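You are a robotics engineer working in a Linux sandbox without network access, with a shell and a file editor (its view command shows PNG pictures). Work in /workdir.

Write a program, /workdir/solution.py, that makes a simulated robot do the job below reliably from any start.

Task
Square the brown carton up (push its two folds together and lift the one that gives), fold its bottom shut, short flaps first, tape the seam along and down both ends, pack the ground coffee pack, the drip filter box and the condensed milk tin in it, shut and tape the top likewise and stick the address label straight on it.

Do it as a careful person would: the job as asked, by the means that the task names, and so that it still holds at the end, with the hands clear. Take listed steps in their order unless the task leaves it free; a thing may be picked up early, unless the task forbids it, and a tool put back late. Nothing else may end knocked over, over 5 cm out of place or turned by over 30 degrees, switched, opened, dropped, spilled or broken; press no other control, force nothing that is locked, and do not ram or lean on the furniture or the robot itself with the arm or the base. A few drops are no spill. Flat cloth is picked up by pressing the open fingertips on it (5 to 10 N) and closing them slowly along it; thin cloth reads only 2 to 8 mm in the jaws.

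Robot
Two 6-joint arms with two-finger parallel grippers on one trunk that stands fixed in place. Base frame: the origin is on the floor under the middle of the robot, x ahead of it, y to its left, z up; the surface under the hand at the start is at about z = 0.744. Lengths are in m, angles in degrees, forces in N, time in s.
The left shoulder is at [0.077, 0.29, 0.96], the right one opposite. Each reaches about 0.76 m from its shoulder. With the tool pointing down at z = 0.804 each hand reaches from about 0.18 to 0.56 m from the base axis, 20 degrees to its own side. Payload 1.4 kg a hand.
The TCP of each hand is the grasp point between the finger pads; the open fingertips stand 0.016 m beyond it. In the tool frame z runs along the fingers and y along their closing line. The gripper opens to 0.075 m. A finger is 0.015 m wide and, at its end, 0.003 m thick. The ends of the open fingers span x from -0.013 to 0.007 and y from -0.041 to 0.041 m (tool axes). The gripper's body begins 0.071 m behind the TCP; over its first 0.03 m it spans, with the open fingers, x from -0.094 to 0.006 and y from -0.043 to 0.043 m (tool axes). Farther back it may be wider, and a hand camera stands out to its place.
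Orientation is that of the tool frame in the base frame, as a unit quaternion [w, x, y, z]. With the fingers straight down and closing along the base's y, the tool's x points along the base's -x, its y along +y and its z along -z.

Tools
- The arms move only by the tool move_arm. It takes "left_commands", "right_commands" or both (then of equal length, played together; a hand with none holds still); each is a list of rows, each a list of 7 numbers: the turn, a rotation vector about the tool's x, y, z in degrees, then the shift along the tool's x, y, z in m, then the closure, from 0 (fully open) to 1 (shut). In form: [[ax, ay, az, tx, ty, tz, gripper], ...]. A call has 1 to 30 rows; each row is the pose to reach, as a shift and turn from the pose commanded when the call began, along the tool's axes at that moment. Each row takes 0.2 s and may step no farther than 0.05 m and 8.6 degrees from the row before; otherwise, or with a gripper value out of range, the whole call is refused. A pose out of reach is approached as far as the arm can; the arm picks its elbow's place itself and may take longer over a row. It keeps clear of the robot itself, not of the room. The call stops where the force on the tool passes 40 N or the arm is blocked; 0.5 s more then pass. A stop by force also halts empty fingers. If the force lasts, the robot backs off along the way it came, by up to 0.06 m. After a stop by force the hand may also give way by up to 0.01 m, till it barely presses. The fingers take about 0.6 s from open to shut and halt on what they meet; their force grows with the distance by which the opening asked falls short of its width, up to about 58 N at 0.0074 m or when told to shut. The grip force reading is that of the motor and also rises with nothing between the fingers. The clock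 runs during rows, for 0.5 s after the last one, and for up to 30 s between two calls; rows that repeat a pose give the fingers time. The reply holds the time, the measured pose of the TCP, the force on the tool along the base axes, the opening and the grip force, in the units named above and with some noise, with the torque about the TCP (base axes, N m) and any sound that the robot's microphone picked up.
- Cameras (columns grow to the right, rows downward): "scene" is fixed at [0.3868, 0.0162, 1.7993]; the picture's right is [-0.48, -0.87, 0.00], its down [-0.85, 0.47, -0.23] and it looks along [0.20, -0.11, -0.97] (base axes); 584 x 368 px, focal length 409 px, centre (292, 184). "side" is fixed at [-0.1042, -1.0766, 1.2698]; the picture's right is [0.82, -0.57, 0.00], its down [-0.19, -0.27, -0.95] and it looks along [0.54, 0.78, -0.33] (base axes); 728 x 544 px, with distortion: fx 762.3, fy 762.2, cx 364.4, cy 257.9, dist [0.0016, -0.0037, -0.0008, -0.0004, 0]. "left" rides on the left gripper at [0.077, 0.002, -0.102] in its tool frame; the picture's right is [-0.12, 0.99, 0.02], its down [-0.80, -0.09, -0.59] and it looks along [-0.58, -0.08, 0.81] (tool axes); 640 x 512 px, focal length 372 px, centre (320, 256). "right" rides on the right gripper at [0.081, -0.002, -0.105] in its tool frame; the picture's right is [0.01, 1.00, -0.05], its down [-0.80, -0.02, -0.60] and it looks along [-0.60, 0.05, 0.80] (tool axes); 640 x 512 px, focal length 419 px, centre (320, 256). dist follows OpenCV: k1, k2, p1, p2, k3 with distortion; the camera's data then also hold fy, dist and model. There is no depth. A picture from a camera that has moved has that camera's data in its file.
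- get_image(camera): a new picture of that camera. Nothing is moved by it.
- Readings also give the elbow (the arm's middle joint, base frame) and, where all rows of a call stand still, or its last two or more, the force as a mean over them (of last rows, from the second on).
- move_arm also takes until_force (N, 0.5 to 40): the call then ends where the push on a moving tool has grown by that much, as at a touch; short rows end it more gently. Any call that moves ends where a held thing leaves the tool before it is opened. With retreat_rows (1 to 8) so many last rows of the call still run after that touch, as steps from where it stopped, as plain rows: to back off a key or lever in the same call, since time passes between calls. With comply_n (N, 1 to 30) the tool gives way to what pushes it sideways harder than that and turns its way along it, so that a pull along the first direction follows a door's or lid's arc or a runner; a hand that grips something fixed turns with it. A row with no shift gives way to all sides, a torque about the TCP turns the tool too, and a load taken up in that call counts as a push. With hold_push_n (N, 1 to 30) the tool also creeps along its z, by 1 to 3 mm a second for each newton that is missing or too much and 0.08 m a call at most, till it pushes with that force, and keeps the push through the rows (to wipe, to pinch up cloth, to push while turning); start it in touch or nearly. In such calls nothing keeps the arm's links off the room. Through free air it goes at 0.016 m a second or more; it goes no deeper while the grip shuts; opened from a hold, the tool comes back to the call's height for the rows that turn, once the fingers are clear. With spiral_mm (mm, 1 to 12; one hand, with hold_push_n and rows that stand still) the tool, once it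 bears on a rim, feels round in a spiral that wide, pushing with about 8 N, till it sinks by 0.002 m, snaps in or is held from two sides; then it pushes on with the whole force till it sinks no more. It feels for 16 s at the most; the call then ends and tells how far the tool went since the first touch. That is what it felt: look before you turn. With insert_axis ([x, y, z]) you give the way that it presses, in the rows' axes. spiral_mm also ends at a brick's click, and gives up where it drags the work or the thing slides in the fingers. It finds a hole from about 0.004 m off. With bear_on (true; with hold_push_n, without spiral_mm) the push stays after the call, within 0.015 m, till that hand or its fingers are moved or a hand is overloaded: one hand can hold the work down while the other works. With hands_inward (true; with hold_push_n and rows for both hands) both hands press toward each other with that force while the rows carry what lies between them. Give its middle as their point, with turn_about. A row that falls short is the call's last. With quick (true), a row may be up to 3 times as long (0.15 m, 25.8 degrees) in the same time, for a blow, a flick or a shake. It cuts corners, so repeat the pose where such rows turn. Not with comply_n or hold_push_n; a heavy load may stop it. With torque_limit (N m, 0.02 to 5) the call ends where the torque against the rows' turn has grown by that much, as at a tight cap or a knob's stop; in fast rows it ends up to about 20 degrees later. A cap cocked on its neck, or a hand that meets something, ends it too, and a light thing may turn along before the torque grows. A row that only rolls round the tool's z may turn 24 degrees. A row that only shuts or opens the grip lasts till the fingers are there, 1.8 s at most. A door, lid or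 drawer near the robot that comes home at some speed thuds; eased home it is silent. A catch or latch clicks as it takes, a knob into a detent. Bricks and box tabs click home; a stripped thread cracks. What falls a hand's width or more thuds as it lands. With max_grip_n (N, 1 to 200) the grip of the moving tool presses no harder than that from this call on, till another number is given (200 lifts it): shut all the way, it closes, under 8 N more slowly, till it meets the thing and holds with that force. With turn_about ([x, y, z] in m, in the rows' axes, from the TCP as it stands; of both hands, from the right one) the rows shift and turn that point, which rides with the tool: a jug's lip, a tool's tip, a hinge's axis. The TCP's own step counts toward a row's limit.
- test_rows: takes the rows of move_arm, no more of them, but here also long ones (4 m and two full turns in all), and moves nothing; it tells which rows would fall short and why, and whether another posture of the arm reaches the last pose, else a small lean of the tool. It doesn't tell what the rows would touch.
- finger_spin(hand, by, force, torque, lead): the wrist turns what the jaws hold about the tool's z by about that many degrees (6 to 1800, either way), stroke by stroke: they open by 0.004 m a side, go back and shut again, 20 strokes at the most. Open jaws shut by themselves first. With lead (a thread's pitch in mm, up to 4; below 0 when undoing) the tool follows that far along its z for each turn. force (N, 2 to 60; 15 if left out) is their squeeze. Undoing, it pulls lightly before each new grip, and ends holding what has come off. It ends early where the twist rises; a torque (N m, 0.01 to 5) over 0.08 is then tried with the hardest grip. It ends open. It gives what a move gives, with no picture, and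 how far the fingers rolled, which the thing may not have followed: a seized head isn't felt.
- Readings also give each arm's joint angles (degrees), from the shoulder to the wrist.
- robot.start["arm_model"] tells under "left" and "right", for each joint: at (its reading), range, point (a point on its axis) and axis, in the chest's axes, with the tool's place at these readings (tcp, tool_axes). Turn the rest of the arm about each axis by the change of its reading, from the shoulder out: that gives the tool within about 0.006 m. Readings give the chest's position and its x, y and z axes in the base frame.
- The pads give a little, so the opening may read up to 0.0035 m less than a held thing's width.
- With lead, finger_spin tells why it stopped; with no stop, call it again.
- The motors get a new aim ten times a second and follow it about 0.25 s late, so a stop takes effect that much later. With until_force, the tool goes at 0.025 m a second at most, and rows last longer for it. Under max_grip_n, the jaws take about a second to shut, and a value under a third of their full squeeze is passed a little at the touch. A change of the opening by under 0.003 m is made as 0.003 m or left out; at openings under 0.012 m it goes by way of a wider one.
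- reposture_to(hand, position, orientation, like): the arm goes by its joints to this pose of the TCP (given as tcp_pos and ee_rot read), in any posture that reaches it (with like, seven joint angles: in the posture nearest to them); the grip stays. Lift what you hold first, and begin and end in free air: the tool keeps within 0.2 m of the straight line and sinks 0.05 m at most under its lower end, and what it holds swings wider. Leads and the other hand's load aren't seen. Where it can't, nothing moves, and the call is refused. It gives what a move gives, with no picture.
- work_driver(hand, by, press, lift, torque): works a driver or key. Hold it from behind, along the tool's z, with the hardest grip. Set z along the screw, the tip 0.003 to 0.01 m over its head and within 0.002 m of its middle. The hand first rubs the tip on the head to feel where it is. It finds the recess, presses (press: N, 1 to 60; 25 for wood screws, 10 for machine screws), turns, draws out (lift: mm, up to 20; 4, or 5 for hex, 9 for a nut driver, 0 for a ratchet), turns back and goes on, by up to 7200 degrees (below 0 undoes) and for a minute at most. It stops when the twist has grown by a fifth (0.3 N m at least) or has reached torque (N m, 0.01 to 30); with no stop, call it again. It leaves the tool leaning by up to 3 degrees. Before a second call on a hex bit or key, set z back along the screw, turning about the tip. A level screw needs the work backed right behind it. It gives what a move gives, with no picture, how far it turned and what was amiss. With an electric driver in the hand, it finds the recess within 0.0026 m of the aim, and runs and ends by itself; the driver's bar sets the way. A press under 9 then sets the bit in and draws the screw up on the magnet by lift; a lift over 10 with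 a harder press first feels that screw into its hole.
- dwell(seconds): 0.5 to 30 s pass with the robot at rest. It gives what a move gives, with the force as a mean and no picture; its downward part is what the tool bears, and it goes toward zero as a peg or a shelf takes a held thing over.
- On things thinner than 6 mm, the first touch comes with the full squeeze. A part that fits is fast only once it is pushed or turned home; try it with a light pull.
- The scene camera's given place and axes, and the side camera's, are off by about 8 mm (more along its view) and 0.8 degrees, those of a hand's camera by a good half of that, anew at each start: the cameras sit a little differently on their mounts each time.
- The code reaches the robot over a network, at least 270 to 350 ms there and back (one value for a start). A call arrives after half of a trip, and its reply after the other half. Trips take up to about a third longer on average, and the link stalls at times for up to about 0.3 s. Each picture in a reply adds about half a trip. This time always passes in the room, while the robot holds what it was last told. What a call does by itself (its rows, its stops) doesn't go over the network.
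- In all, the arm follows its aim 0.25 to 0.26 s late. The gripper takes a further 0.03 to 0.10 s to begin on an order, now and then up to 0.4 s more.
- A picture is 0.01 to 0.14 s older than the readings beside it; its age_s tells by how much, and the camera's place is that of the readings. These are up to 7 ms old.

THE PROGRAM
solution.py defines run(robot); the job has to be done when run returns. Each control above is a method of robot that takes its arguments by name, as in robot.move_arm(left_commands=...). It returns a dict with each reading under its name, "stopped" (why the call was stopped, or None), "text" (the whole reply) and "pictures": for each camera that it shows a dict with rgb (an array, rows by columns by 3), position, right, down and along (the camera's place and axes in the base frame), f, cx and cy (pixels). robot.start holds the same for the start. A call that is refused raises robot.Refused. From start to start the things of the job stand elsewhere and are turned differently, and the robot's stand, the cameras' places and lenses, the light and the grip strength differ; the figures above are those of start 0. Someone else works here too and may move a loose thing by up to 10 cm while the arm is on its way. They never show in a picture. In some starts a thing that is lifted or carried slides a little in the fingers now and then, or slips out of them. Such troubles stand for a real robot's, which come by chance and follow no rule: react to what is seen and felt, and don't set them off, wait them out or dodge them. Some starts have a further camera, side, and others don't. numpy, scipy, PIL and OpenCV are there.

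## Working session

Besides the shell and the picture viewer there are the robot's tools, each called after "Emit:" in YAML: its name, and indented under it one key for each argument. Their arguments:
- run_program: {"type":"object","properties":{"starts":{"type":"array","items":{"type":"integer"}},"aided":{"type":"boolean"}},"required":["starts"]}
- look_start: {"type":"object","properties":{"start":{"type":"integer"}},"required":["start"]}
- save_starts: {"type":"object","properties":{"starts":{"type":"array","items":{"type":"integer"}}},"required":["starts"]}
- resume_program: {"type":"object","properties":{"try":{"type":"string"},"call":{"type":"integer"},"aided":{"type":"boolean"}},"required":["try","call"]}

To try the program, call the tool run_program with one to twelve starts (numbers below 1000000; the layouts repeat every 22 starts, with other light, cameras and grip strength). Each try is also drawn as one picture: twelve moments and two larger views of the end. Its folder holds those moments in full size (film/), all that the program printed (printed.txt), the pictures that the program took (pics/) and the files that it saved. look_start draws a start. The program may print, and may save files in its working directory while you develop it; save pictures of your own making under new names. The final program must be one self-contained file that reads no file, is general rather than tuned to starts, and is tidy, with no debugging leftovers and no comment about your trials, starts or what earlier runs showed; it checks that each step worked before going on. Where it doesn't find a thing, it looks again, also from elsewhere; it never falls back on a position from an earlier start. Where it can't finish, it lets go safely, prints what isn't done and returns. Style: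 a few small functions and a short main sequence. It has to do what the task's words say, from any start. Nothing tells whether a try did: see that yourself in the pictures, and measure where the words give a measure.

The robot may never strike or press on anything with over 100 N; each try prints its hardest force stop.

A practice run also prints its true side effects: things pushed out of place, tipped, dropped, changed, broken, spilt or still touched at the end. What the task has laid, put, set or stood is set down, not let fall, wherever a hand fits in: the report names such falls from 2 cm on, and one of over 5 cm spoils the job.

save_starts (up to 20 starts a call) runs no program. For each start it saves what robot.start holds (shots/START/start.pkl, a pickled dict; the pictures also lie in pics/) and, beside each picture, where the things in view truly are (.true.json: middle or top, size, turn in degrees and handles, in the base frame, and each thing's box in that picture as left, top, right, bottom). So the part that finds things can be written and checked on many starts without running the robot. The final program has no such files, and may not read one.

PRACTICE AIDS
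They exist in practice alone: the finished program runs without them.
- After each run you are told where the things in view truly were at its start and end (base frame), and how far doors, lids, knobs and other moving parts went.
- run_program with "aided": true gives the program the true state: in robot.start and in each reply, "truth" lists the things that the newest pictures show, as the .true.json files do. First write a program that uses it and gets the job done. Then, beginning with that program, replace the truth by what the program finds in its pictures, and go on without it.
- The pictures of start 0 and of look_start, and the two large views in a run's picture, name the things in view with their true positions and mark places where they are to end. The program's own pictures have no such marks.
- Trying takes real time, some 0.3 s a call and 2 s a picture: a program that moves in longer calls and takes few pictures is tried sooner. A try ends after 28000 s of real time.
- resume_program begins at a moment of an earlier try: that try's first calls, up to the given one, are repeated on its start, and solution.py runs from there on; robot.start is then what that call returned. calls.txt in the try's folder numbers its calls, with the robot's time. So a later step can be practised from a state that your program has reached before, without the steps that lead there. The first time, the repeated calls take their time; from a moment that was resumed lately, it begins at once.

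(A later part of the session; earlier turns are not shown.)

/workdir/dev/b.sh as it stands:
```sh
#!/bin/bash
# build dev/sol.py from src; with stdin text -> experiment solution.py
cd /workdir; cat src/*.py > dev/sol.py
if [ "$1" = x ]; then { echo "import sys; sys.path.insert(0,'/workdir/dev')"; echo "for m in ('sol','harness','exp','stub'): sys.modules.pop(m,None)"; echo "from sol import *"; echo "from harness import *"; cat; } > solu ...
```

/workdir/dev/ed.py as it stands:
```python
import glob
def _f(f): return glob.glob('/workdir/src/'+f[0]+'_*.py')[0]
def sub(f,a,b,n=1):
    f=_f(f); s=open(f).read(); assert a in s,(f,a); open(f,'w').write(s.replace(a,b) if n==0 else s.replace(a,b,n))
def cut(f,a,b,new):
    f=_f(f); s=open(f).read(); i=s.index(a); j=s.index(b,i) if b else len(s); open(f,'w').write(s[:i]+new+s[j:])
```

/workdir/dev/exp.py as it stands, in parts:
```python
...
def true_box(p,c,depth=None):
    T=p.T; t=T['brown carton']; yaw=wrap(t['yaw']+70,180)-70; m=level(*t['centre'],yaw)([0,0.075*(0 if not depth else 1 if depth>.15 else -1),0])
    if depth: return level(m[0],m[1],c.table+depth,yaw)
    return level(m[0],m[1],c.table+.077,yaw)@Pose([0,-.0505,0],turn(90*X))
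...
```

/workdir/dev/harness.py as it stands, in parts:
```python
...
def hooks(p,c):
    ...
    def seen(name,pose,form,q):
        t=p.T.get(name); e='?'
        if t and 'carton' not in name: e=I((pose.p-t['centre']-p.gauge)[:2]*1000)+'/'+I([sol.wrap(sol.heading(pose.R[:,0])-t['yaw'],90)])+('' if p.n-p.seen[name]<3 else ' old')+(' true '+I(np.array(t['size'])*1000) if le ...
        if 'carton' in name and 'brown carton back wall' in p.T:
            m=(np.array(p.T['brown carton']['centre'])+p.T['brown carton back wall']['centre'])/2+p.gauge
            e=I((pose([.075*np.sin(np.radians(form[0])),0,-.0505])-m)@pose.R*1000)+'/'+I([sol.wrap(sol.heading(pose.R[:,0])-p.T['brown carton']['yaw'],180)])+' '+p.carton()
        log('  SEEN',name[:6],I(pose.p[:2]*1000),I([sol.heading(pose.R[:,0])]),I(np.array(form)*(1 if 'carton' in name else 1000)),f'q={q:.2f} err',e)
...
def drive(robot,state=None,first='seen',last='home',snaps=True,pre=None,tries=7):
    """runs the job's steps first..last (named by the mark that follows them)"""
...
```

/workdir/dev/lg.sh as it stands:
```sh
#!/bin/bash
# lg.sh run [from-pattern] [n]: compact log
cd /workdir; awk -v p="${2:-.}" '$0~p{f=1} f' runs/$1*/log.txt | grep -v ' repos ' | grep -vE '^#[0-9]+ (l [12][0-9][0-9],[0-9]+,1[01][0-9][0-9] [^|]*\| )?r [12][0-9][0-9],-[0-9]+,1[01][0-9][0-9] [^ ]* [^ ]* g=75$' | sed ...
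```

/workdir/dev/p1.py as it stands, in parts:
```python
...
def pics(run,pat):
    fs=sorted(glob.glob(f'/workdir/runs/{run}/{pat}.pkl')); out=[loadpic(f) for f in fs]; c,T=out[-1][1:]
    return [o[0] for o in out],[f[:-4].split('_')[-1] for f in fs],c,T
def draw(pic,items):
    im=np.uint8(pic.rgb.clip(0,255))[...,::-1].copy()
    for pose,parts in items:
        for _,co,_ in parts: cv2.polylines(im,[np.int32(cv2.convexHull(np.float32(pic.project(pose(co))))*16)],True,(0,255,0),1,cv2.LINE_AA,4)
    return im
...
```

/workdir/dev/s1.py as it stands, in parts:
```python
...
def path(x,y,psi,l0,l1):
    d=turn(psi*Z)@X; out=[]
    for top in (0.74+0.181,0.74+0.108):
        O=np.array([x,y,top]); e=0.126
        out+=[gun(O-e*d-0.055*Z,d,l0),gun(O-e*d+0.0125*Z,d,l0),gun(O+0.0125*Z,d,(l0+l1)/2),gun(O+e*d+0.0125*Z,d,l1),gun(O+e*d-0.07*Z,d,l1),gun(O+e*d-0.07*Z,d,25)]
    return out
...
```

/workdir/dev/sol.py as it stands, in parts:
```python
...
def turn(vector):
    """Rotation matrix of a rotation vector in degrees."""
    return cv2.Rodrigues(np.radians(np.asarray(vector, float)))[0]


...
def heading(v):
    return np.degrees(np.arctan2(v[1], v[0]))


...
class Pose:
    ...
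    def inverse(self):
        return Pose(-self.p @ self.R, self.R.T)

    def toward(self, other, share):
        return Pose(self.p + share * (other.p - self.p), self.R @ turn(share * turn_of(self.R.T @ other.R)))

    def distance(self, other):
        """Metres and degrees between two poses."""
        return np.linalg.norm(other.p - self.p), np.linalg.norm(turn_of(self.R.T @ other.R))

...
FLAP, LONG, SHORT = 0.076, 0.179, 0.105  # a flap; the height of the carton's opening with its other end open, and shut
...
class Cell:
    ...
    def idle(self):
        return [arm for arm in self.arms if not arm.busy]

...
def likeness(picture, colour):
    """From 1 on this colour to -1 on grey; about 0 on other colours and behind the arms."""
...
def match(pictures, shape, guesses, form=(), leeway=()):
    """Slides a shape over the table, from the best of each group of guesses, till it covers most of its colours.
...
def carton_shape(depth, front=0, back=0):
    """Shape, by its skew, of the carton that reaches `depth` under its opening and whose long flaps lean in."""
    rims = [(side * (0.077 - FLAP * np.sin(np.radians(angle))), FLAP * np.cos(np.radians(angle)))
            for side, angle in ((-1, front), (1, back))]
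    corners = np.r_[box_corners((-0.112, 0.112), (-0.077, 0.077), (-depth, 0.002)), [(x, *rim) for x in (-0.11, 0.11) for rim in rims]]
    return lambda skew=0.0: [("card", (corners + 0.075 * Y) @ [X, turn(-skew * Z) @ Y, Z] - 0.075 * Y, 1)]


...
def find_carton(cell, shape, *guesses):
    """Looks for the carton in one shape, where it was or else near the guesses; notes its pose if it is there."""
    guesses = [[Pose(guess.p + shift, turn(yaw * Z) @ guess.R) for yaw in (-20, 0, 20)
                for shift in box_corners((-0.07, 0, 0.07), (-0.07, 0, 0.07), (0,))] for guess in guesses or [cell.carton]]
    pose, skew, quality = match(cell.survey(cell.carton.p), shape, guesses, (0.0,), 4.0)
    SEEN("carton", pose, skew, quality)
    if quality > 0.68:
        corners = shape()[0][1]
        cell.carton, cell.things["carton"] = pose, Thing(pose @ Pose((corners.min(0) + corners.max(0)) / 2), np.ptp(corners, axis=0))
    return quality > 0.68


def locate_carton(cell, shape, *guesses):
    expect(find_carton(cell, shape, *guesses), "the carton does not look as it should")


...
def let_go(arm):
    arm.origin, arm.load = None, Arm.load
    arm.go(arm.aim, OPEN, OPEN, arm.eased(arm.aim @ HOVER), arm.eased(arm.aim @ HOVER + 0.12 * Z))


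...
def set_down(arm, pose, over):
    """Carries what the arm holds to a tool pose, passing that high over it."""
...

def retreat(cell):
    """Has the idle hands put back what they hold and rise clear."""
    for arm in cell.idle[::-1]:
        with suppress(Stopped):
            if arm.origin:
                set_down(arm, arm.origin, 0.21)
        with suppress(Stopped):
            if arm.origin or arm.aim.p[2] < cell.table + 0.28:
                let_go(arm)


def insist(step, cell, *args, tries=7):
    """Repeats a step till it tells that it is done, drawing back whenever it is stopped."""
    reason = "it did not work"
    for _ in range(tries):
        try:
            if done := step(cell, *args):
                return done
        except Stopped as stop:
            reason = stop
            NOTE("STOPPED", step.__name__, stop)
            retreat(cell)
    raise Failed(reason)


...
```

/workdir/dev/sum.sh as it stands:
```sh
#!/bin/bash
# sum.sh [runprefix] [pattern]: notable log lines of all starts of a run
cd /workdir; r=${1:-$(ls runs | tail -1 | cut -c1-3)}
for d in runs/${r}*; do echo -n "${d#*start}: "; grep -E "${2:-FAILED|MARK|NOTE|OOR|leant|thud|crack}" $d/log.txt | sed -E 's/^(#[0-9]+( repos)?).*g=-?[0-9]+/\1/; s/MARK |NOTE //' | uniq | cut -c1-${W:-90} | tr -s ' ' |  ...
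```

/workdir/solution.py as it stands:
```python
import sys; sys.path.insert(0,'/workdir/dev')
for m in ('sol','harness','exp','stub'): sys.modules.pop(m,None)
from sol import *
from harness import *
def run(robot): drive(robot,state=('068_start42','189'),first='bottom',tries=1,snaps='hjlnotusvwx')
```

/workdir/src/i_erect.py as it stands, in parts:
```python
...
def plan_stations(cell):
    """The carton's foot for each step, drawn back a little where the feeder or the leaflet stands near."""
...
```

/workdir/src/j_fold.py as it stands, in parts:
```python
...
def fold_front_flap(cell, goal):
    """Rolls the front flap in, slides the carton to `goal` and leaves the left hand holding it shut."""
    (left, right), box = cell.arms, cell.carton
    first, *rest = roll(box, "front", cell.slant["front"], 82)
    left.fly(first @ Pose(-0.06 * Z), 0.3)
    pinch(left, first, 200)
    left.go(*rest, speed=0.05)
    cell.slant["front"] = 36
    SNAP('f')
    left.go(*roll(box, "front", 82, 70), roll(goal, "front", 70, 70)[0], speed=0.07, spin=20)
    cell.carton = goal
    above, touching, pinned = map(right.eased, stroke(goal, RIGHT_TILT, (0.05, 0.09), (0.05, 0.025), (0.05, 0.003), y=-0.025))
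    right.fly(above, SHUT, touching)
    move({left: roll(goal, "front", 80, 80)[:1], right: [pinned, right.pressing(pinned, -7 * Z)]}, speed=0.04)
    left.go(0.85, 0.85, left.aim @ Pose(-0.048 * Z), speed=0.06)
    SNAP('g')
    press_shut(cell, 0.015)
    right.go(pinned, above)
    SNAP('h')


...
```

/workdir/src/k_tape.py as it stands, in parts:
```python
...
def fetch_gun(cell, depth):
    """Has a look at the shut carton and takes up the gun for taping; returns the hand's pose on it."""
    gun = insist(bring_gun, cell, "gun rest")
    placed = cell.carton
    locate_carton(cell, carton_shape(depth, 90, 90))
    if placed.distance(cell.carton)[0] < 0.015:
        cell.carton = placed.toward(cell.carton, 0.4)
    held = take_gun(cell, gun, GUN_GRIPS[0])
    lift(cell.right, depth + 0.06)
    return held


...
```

```bash
cd /workdir/dev; ls ../runs/069*/*.png | xargs -n1 basename | tr '\n' ' '; cat > s26.py <<'E'
from tr import *
P,cams,c,T=pics('069_start42','21[12]_p_*'); g=np.array([-.003,.006,0])
box=true_box(type('P',(),dict(T=T)),c,LONG)+g; sh=carton_shape(LONG,90,90); ims=[]
for V in ([P[0]],[P[1]],P):
    for kw in (((0.,),4.),((2.5,),.01)):
        pose,sk,q=match(V,sh,[[box]],*kw); print(len(V),I(box.inverse()(pose.p)*1000),round(heading((box.inverse()@pose).R[:,0]),1),sk,round(q,2))
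for p in P:
    im=draw(p,[(box,sh(2.5))]); l=likeness(p,'card'); ims+=[cv2.resize(x,(int(x.shape[1]*400/x.shape[0]),400)) for x in (im,cv2.cvtColor(np.uint8((l+1)*127),cv2.COLOR_GRAY2BGR))]
cv2.imwrite('../pics/m.png',np.vstack([np.hstack(ims[::2]),np.hstack(ims[1::2])]))
E
python3 s26.py
```

```text
191_p_scene.png 192_p_left.png 193_p_right.png 206_h_side.png 208_p_scene.png 209_p_right.png 211_p_scene.png 212_p_right.png 217_p_right.png 226_j_side.png film.png 1 1,5,0 -1.7 [1.42] 0.95
1 0,6,0 -0.9 [2.5] 0.94
1 13,45,0 -11.4 [-4.75] 0.94
1 10,50,0 -9.2 [2.5] 0.92
2 3,9,0 -4.2 [-0.19] 0.94
2 0,7,0 -1.6 [2.5] 0.96
```

View /workdir/pics/m.png

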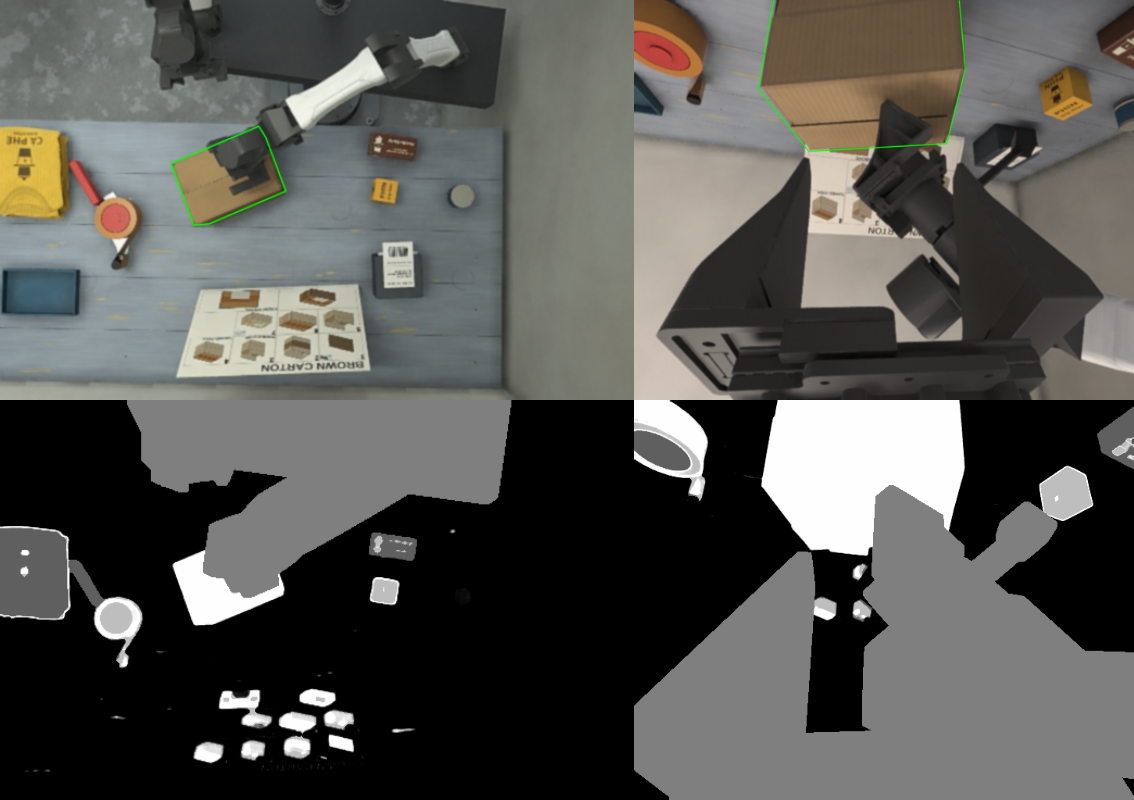

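```bash
cd /workdir; python3 - <<'E'
import sys; sys.path.insert(0,'dev')
from ed import *
sub('k','''    placed = cell.carton
    locate_carton(cell, carton_shape(depth, 90, 90))
    if placed.distance(cell.carton)[0] < 0.015:
        cell.carton = placed.toward(cell.carton, 0.4)
    held =''','''    locate_carton(cell, carton_shape(depth, 90, 90))
    held =''')
sub('g','''    return lambda skew=0.0: [("card", (corners + 0.075 * Y) @ [X, turn(-skew * Z) @ Y, Z] - 0.075 * Y, 1)]''','''    play = 4 if depth == LONG and not back else 1.2
    return lambda skew=0.0: [("card", (corners + 0.075 * Y) @ [X, turn(-play * (1.5 + skew) * Z) @ Y, Z] - 0.075 * Y, 1)]''')
sub('g','(0.0,), 4.0)','(0.0,), 1.0)')
sub('j','(0.05, 0.025), (0.05, 0.003), y=-0.025','(0.05, 0.027), (0.05, 0.006), y=-0.025')
cut('h','def retreat','def insist','''def retreat(cell):
    """Has the idle hands put back what they hold and rise clear."""
    for arm in cell.idle[::-1] * 2:
        with suppress(Stopped):
            if arm.origin:
                set_down(arm, arm.origin, 0.21)
            elif arm.aim.p[2] < cell.table + 0.26:
                let_go(arm)


''')
s=open('/workdir/dev/harness.py').read()
s=s.replace("np.radians(form[0])","np.radians(90-p.T.get('brown carton left wall',{'now':88})['now'])")
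open('/workdir/dev/harness.py','w').write(s)
E
dev/b.sh x <<'E'
def run(robot): drive(robot,state=('068_start42','189'),first='bottom',tries=1,snaps='hjlnotusvwx',pre=lambda p,c:plan_stations(c))
E
```

```text
(no output)
```

Emit:
resume_program:
  try: "068_start42"
  call: 189
  aided: true

```text
start 42: the program ran to its end; ended at 925 s after 277 calls; force stops 0; side effects: none; picture: runs/070_start42/film.png
truly, at the start (base frame, m): brown carton middle [0.425, -0.043, 0.747], turned -68.0 degrees; ground coffee pack middle [0.29, 0.207, 0.765], turned 89.0 degrees; brown carton inside top [0.384, -0.059, 0.823], turned -68.0 degrees; drip filter box middle [0.411, 0.2, 0.779], turned 178.0 degrees; condensed milk tin middle [0.397, 0.399, 0.775], turned -83.0 degrees; address label middle [0.594, 0.256, 0.82], turned -80.0 degrees; brown carton left bottom flap middle [0.334, -0.042, 0.753], turned to 0.0 degrees (shut 90.0, open 0.0); brown carton front bottom flap middle [0.343, -0.076, 0.747], turned to 0.0 degrees (shut 90.0, open 0.0); brown carton left wall middle [0.412, -0.01, 0.753], turned to 2.0 degrees (shut 90.0, open 0.0); brown carton back bottom flap middle [0.398, -0.215, 0.756], turned to 0.0 degrees (shut 90.0, open 0.0); brown carton right bottom flap middle [0.415, -0.246, 0.749], turned to -0.0 degrees (shut 90.0, open 0.0); label feeder middle [0.62, 0.26, 0.782], turned -80.0 degrees; brown carton back wall middle [0.481, -0.182, 0.756], turned to 178.0 degrees (shut 90.0, open 0.0); brown carton left top flap middle [0.491, 0.021, 0.753], turned to 0.0 degrees (shut 90.0, open 0.0); brown carton front top flap middle [0.508, -0.01, 0.747], turned to 0.0 degrees (shut 90.0, open 0.0); brown carton right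 wall middle [0.494, -0.215, 0.749], turned to 2.0 degrees (shut 90.0, open 0.0)
truly, at the end (base frame, m): brown carton middle [0.479, -0.231, 0.797], turned -66.0 degrees; ground coffee pack middle [0.454, -0.255, 0.773], turned -67.0 degrees; brown carton inside top [0.409, -0.262, 0.753], turned -66.0 degrees; drip filter box middle [0.367, -0.238, 0.786], turned -156.0 degrees; condensed milk tin middle [0.397, 0.399, 0.775], turned -83.0 degrees; address label middle [0.594, 0.256, 0.82], turned -80.0 degrees; brown carton left top flap middle [0.365, -0.163, 0.882], turned to -0.0 degrees (shut 90.0, open 0.0); brown carton back top flap middle [0.342, -0.3, 0.886], turned to 0.3 degrees (shut 90.0, open 0.0); brown carton left wall middle [0.365, -0.163, 0.797], turned to 87.4 degrees (shut 90.0, open 0.0); brown carton front top flap middle [0.48, -0.231, 0.886], turned to -0.6 degrees (shut 90.0, open 0.0); brown carton back wall middle [0.342, -0.3, 0.797], turned to 92.6 degrees (shut 90.0, open 0.0); brown carton left bottom flap middle [0.382, -0.197, 0.751], turned to 89.9 degrees (shut 90.0, open 0.0); brown carton right top flap middle [0.457, -0.367, 0.882], turned to 0.0 degrees (shut 90.0, open 0.0); brown carton back bottom flap middle [0.377, -0.284, 0.747], turned to 90.2 degrees (shut 90.0, open 0.0); brown carton front bottom flap middle [0.445, -0.246, 0.747], turned to 90.2 degrees (shut 90.0, open 0.0)
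truly, parts that move: brown carton left bottom flap turns from 90 (shut) to 0 (open) degrees: 0 at the start, 0 to 90 on the way, 89.9 at the end; brown carton front bottom flap turns from 90 (shut) to 0 (open) degrees: 0 at the start, -1 to 90.3 on the way, 90.2 at the end; brown carton left wall turns from 90 (shut) to 0 (open) degrees: 2 at the start, 2 to 89.6 on the way, 87.4 at the end; brown carton back bottom flap turns from 90 (shut) to 0 (open) degrees: 0 at the start, 0 to 90.3 on the way, 90.2 at the end; brown carton right bottom flap turns from 90 (shut) to 0 (open) degrees: -0 at the start, -0 to 90 on the way, 89.9 at the end; brown carton back wall turns from 90 (shut) to 0 (open) degrees: 178 at the start, 90.4 to 178 on the way, 92.6 at the end; brown carton left top flap turns from 90 (shut) to 0 (open) degrees: 0 at the start, 0 to 0 on the way, -0 at the end; brown carton front top flap turns from 90 (shut) to 0 (open) degrees: 0 at the start, -12.5 to 3.4 on the way, -0.6 at the end
FAILED it has been moved
```

```bash
cd /workdir; dev/sum.sh; dev/lg.sh 070 '#199' 70
```

```text
42: shut_bottom 206;bottom 249;lying 265; raising 1;upright 280;coffee 324; STOPPED pack it has been moved;#373 the right forearm leant on something, up to 22 N;#375 the right forearm leant on something, up to 22 N;drip 376; STOPPED pack it has been moved;FAILED it has been moved;end 466;
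#199 l 354,-149,931 d=2,1,-1/1 F=2,-3,0 g=3 | r 440,-274,941 d=-2,6,10/2 F=3,-2,19 g=0
#200 l 332,-105,932 d=-1,0,-3/2 F=2,-2,-2 g=12
#201 l 405,-161,999 d=3,-6,3/2 F=-2,3,-2 g=75
#203 l 408,-171,946 d=12,0,9/4 F=4,-3,7 g=75
#204 l 404,-168,929 d=30,-26,36/12 F=-2,5,22 g=75
#205 r 442,-274,1024 d=1,0,0/0 F=1,1,-1 g=0
   h [377,-268,871 yaw -48 tilt 90] bbf=87 btf=-1 ftf=3 lw=87
MARK shut_bottom 206
  SEEN red ta 550,-505 40  q=0.89 err 0,1/1 old
  SEEN carton 435,-208 -51 -1 q=0.95 err 1,5,3/-3 [376,-268,871 yaw -48 tilt 90] bbf=87 btf=-2 ftf=3 lw=87
#213 r 502,-568,871 d=-2,-1,1/0 F=-1,3,2 g=75
#215 r 502,-568,809 d=-2,0,0/1 F=1,0,2 g=75
  CLOSE 3,4 1 q=0.64
#217 r 519,-551,769 d=0,0,1/0 F=-2,1,3 g=75
#218 r 520,-553,767 d=1,-2,0/1 F=-4,3,2 g=22
#219 r 521,-550,1014 d=2,1,7/1 F=7,-6,-1 g=22
#220 l 405,-168,928 d=25,-29,36/11 F=-4,4,22 g=75
#221 r 554,-346,1187 d=-1,1,3/0 F=1,0,-6 g=22
#222 r 519,-307,1055 d=-4,2,0/1 F=5,-3,-3 g=22
#224 r 493,-274,1136 d=1,0,6/2 F=4,-2,-2 g=22 rip, rip
#225 r 460,-239,1128 d=4,0,11/3 F=3,-2,0 g=22 rip
   j [377,-267,871 yaw -48 tilt 90] lw=87
      roller 21,-13,4 axis -1,-57,2 lean 4 gun err 5,0,10
#227 l 445,-111,958 d=2,0,1/1 F=-6,2,-1 g=0
#228 l 444,-114,923 d=9,-21,42/13 F=-1,0,20 g=0
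#229 r 335,-83,1103 d=8,-3,19/5 F=0,0,2 g=22 rip, rip, rip, rip, rip
#230 r 283,-17,1076 d=2,-3,7/3 F=0,-1,-3 g=22 rip
   l [379,-266,871 yaw -48 tilt 90] lw=87
      roller -115,-1,-2 axis 0,-57,1 lean 49 gun err -4,-2,3
#232 r 274,-7,1044 d=-3,12,5/5 F=-5,8,-2 g=22 rip
#233 r 274,-7,1004 d=-2,13,7/6 F=-7,4,0 g=22 rip
   n [379,-266,871 yaw -48 tilt 90] lw=87
      roller -110,-3,-57 axis -1,-57,0 lean 56 gun err -7,-3,3
#235 r 295,-29,1031 d=2,0,7/1 F=-1,0,-7 g=22
#236 r 287,-19,1184 d=1,1,7/2 F=-1,-2,-8 g=22 snap
   o [380,-265,871 yaw -48 tilt 90] btf=1 lw=87
      roller -185,7,67 axis 0,-57,-2 lean 25 gun err -6,-4,4
#238 l 487,-82,970 d=6,-3,3/2 F=-6,2,-1 g=0
#239 l 229,302,1115 d=1,0,1/1 F=0,0,2 g=0
#240 r 554,-348,1192 d=-1,-1,8/2 F=-4,2,-9 g=22
#241 r 553,-347,1191 d=-2,0,8/2 F=-7,2,-10 g=22
#242 r 518,-551,1016 d=2,1,9/2 F=-6,6,-8 g=22
#243 r 519,-552,800 d=3,0,8/1 F=-6,4,-3 g=22
#244 r 522,-553,778 d=6,-1,11/2 F=-1,-1,-1 g=22
#245 r 505,-564,928 d=2,-2,-1/1 F=1,-1,-1 g=75
  SEEN carton 437,-209 -49 0 q=0.93 err 2,1,3/-1 [380,-266,871 yaw -48 tilt 90] btf=1 lw=87
MARK bottom 249
  SEEN carton 439,-211 -49 -1 q=0.93 err 5,-2,0/-1 [380,-266,871 yaw -48 tilt 90] btf=1 lw=87
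#254 l 296,-114,871 d=-5,5,-6/2 F=0,-1,2 g=0 | r 515,-372,871 d=-1,1,1/0 F=-6,2,0 g=0
  CLOSE -5,3 0 q=0.89
#256 l 323,-142,882 d=-15,14,-20/6 F=-10,11,-1 g=0 | r 480,-338,873 d=17,-10,-5/6 F=6,-10,1 g=0
#257 l 381,-25,881 d=1,20,-20/6 F=2,4,-2 g=0 | r 392,-278,879 d=0,-12,-10/4 F=3,-11,-2 g=0
   t [330,-159,872 yaw -86 tilt 90] lw=87
#259 l 467,-23,870 d=0,22,-18/7 F=-5,10,1 g=0 | r 485,-274,869 d=3,-14,-10/5 F=-4,-6,0 g=0
   u [467,-156,926 yaw -87 tilt 169] lw=87
#261 l 430,28,972 d=3,-1,2/1 F=0,0,-2 g=0 | r 471,-342,962 d=1,0,-1/0 F=1,0,-1 g=0
  SEEN carton 437,-156 -84 -2 q=0.93 err 5,-2,-4/0 [486,-153,900 yaw -84 tilt 180] btf=1 lw=87
MARK lying 265
  SEEN carton 435,-156 -83 -2 q=0.93 err 4,-2,-2/1 [486,-153,900 yaw -84 tilt 180] btf=1 lw=87
  NOTE raising 1
#270 l 343,-83,897 d=-1,4,-8/2 F=0,2,2 g=75
  CLOSE -4,5 0 q=0.91
#273 l 383,-136,909 d=2,-4,14/4 F=1,-2,2 g=3
#274 l 462,-206,918 d=0,2,-1/1 F=-6,6,-2 g=3
#275 l 460,-207,897 d=-3,2,-2/1 F=0,0,2 g=3
#276 l 431,-150,941 d=0,-1,-2/0 F=4,-4,0 g=52
  SEEN carton 406,-267 -63 -1 q=0.94 err 6,1,2/-1 [473,-233,797 yaw -62 tilt 90] btf=1 lw=87
MARK upright 280
  SEEN carton 406,-267 -62 -2 q=0.95 err 6,1,2/0 [473,-233,797 yaw -62 tilt 90] btf=1 lw=87
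  SEEN ground 288,215 90 119,56,44 q=0.85 err 2,1/1 true 123,60,41
```

```bash
cd /workdir; wc -l src/*.py; dev/lg.sh 070 'MARK upright' 200
```

```text
  110 src/a_geometry.py
  228 src/b_arm.py
  100 src/c_pictures.py
  150 src/d_calibrate.py
   43 src/e_things.py
  119 src/f_cell.py
  216 src/g_seeing.py
  193 src/h_handling.py
  205 src/i_erect.py
  136 src/j_fold.py
   66 src/k_tape.py
   50 src/l_pack.py
   64 src/m_label.py
   82 src/n_main.py
    5 src/z_dev.py
 1767 total
MARK upright 280
  SEEN carton 406,-267 -62 -2 q=0.95 err 6,1,2/0 [473,-233,797 yaw -62 tilt 90] btf=1 lw=87
  SEEN ground 288,215 90 119,56,44 q=0.85 err 2,1/1 true 123,60,41
#289 l 283,216,880 d=-5,1,1/1 F=0,-1,2 g=75
#291 l 286,214,819 d=-2,-1,-1/1 F=0,0,1 g=75
#292 l 292,214,820 d=2,-1,0/1 F=-3,2,1 g=75
#293 l 290,214,819 d=2,-2,-1/1 F=2,-1,-1 g=75
  CLOSE -1,0 1 q=0.62
#295 l 284,216,774 d=-3,-1,-1/1 F=0,1,2 g=75
#296 l 287,215,773 d=0,-2,-2/1 F=1,0,0 g=52
#297 l 289,214,873 d=3,-3,-1/1 F=1,0,-4 g=51
#298 l 334,-2,873 d=-1,-2,-1/1 F=-4,5,-2 g=51
#299 l 332,0,800 d=-3,0,0/1 F=0,0,0 g=51
#300 l 333,0,776 d=-2,0,1/1 F=1,0,7 g=51
#301 l 337,-3,938 d=2,-3,-2/1 F=0,0,-2 g=75
  SEEN carton 406,-267 -63 -1 q=0.95 err 6,2,2/-1 [473,-233,797 yaw -62 tilt 90] btf=1 lw=87
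  SEEN ground 335,-1 100 119,55,42 q=0.86 err 2,0/0 true 123,60,41
#310 r 331,-2,879 d=-4,-1,1/1 F=-1,-1,2 g=75
#311 r 333,0,817 d=-2,1,-1/1 F=-1,0,3 g=75
#312 r 336,1,818 d=0,3,-1/1 F=-4,-4,1 g=75
#313 r 336,-1,817 d=0,2,-2/1 F=2,4,-1 g=75
  CLOSE 2,1 1 q=0.74
#315 r 336,-3,774 d=-2,0,0/1 F=0,-1,2 g=75
#316 r 338,-1,772 d=0,2,-2/1 F=3,4,4 g=51
#317 r 338,1,981 d=0,4,-3/1 F=1,1,-3 g=51
#318 r 413,-267,987 d=-2,-1,-2/1 F=5,-1,0 g=51
  CLOSE -3,5 1 q=0.75
#320 r 432,-257,837 d=-4,0,-1/1 F=0,-1,0 g=51
#321 r 432,-256,786 d=-3,1,-1/1 F=0,-1,2 g=51
   s [473,-233,797 yaw -62 tilt 90] btf=1 lw=87
#323 r 431,-259,830 d=1,1,0/0 F=1,1,-1 g=63
#324 r 420,-266,970 d=5,-1,0/2 F=0,1,-1 g=63
MARK coffee 324
  SEEN carton 406,-267 -62 -2 q=0.92 err 6,1,2/0 [473,-233,797 yaw -62 tilt 90] btf=1 lw=87
  SEEN drip f 410,206 88 54,54,70 q=0.87 err 2,0/0 true 57,57,68
#333 l 406,205,905 d=-4,-1,0/1 F=1,0,1 g=75
#334 l 409,206,845 d=-1,-1,-1/1 F=0,1,2 g=75
  CLOSE 50,31 1 q=0.81
  NOTE STOPPED pack it has been moved
#336 l 413,205,1010 d=3,-1,0/1 F=1,-1,-1 g=75
  SEEN carton 405,-266 -63 0 q=0.92 err 5,1,2/-1 [473,-233,797 yaw -62 tilt 90] btf=1 lw=87
  SEEN drip f 464,240 88 55,56,68 q=0.85 err 5,-1/0 true 57,57,68
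#345 l 462,239,904 d=-1,0,0/1 F=0,-1,1 g=75
#346 l 463,238,843 d=0,-1,-1/1 F=0,0,1 g=75
  CLOSE -3,3 0 q=0.77
#348 l 460,241,799 d=-1,-2,-1/1 F=0,-1,2 g=75
#349 l 461,242,798 d=0,-1,-2/1 F=-4,1,1 g=56
#350 l 463,241,897 d=2,-2,-2/1 F=1,0,-2 g=56
#351 l 333,52,898 d=-2,2,-1/1 F=-3,3,-1 g=56
#353 l 333,51,826 d=-2,1,1/0 F=-1,1,1 g=56
#354 l 334,50,799 d=-1,0,0/0 F=-1,0,1 g=56
#355 l 336,49,964 d=2,-1,0/1 F=3,-3,1 g=75
  SEEN carton 406,-267 -63 -1 q=0.93 err 6,1,2/-1 [473,-233,797 yaw -62 tilt 90] btf=1 lw=87
  SEEN drip f 336,49 120 55,55,68 q=0.86 err 3,1/0 true 57,57,68
#364 r 338,36,903 d=-4,-3,0/1 F=0,0,1 g=75
#365 r 341,37,841 d=-1,-2,-1/0 F=0,1,2 g=75
  CLOSE 2,0 1 q=0.81
#367 r 337,48,799 d=-1,-1,0/0 F=0,-1,2 g=75
#368 r 339,49,798 d=1,1,-1/1 F=-3,-2,2 g=56
#369 r 339,49,1007 d=1,0,-2/1 F=1,0,-2 g=56
#370 r 380,-240,1013 d=-1,-2,-1/1 F=4,0,0 g=56
  CLOSE -3,5 1 q=0.76
#372 r 355,-230,861 d=-1,-1,-1/1 F=-1,0,1 g=56
#373 r 375,-229,812 d=20,1,1/5 F=-2,3,10 g=56 the right forearm leant on something, up to 22 N
   s [479,-230,797 yaw -64 tilt 87] ftf=-4 lw=87
#375 r 365,-234,852 d=2,-2,-2/1 F=2,1,-2 g=68 the right forearm leant on something, up to 22 N
#376 r 381,-238,993 d=-1,0,-1/0 F=4,-1,2 g=68
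MARK drip 376
  SEEN carton 410,-262 -66 -1 q=0.92 err 7,2,2/0 [479,-231,797 yaw -66 tilt 90] lw=87
  SEEN conden 398,407 101 56,57,62 q=0.38 err 4,2/4 true 59,59,60
#385 l 396,405,899 d=-3,-3,1/1 F=-1,1,2 g=75
#386 l 399,406,838 d=1,-1,0/1 F=0,0,2 g=75
  CLOSE -3,-4 1 q=-0.27
  NOTE STOPPED pack it has been moved
#388 l 402,408,1004 d=4,1,1/1 F=1,-1,-1 g=75
  SEEN carton 410,-262 -66 -1 q=0.92 err 7,1,2/0 [479,-231,797 yaw -66 tilt 90] lw=87
  SEEN conden 400,407 0 56,57,62 q=0.39 err 6,2/-7 true 59,59,60
#397 l 398,405,899 d=-1,-2,1/1 F=0,0,1 g=75
#398 l 400,406,838 d=0,-1,1/1 F=-1,-1,1 g=75
  CLOSE -5,-3 12 q=-0.01
  NOTE STOPPED pack it has been moved
#400 l 403,408,1002 d=3,1,-1/1 F=1,1,-2 g=75
#401 l 393,406,1167 d=0,1,0/1 F=2,1,0 g=75
  SEEN carton 410,-261 -66 -1 q=0.92 err 6,1,2/0 [479,-231,797 yaw -66 tilt 90] lw=87
  SEEN conden 400,408 0 56,57,61 q=0.38 err 7,2/-7 true 59,59,60
#410 l 397,408,897 d=-3,0,0/1 F=-1,0,2 g=75
#411 l 399,408,836 d=-1,1,0/0 F=0,0,2 g=75
  CLOSE -4,-4 11 q=-0.17
  NOTE STOPPED pack it has been moved
#413 l 403,408,1001 d=3,1,0/1 F=0,0,-1 g=75
#414 l 393,408,1166 d=-1,2,0/1 F=-1,0,-2 g=75
  SEEN carton 409,-261 -66 -1 q=0.92 err 6,1,2/0 [479,-231,797 yaw -66 tilt 90] lw=87
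  SEEN conden 400,408 21 56,57,61 q=0.41 err 6,3/14 true 59,59,60
#423 l 397,407,898 d=-3,-2,1/1 F=0,0,1 g=75
#424 l 399,407,837 d=-1,-1,0/0 F=0,-1,1 g=75
  CLOSE -3,-5 12 q=-0.19
  NOTE STOPPED pack it has been moved
#426 l 403,408,1001 d=3,0,-1/1 F=2,0,-2 g=75
#427 l 392,406,1166 d=-1,0,0/0 F=0,0,-2 g=75
  SEEN carton 410,-262 -66 -1 q=0.92 err 7,1,2/0 [479,-231,797 yaw -66 tilt 90] lw=87
  SEEN conden 400,408 5 56,57,61 q=0.38 err 6,3/-2 true 59,59,60
#436 l 397,406,897 d=-3,-2,0/1 F=0,0,1 g=75
#437 l 400,408,836 d=0,-1,-1/1 F=1,1,1 g=75
  CLOSE -4,-4 11 q=-0.05
  NOTE STOPPED pack it has been moved
#439 l 403,408,1001 d=3,0,-1/1 F=0,0,-1 g=75
#440 l 392,408,1166 d=-1,2,0/1 F=1,0,-1 g=75
  SEEN carton 409,-261 -66 -1 q=0.92 err 6,1,2/0 [479,-231,797 yaw -66 tilt 90] lw=87
  SEEN conden 401,408 0 56,57,60 q=0.38 err 7,3/-7 true 59,59,60
#449 l 399,408,898 d=-2,0,1/1 F=0,-1,2 g=75
#450 l 401,409,836 d=0,0,0/0 F=0,-1,1 g=75
  CLOSE -5,-4 10 q=-0.13
  NOTE STOPPED pack it has been moved
#452 l 404,410,1001 d=3,1,0/1 F=1,-1,-1 g=75
#453 l 394,408,1167 d=0,2,2/1 F=-1,1,-1 g=75
  SEEN carton 409,-261 -66 -1 q=0.92 err 6,1,2/0 [479,-231,797 yaw -66 tilt 90] lw=87
  SEEN conden 399,408 41 56,57,61 q=0.38 err 6,2/34 true 59,59,60
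#462 l 398,405,897 d=-1,-3,0/1 F=0,0,1 g=75
#463 l 400,406,837 d=1,-1,0/1 F=0,0,2 g=75
  CLOSE -2,-4 15 q=-0.06
  NOTE STOPPED pack it has been moved
#465 l 401,408,1002 d=2,0,0/1 F=0,-1,-1 g=75
#466 l 394,405,1167 d=1,-1,1/1 F=1,0,-2 g=75
FAILED it has been moved
MARK end 466
```

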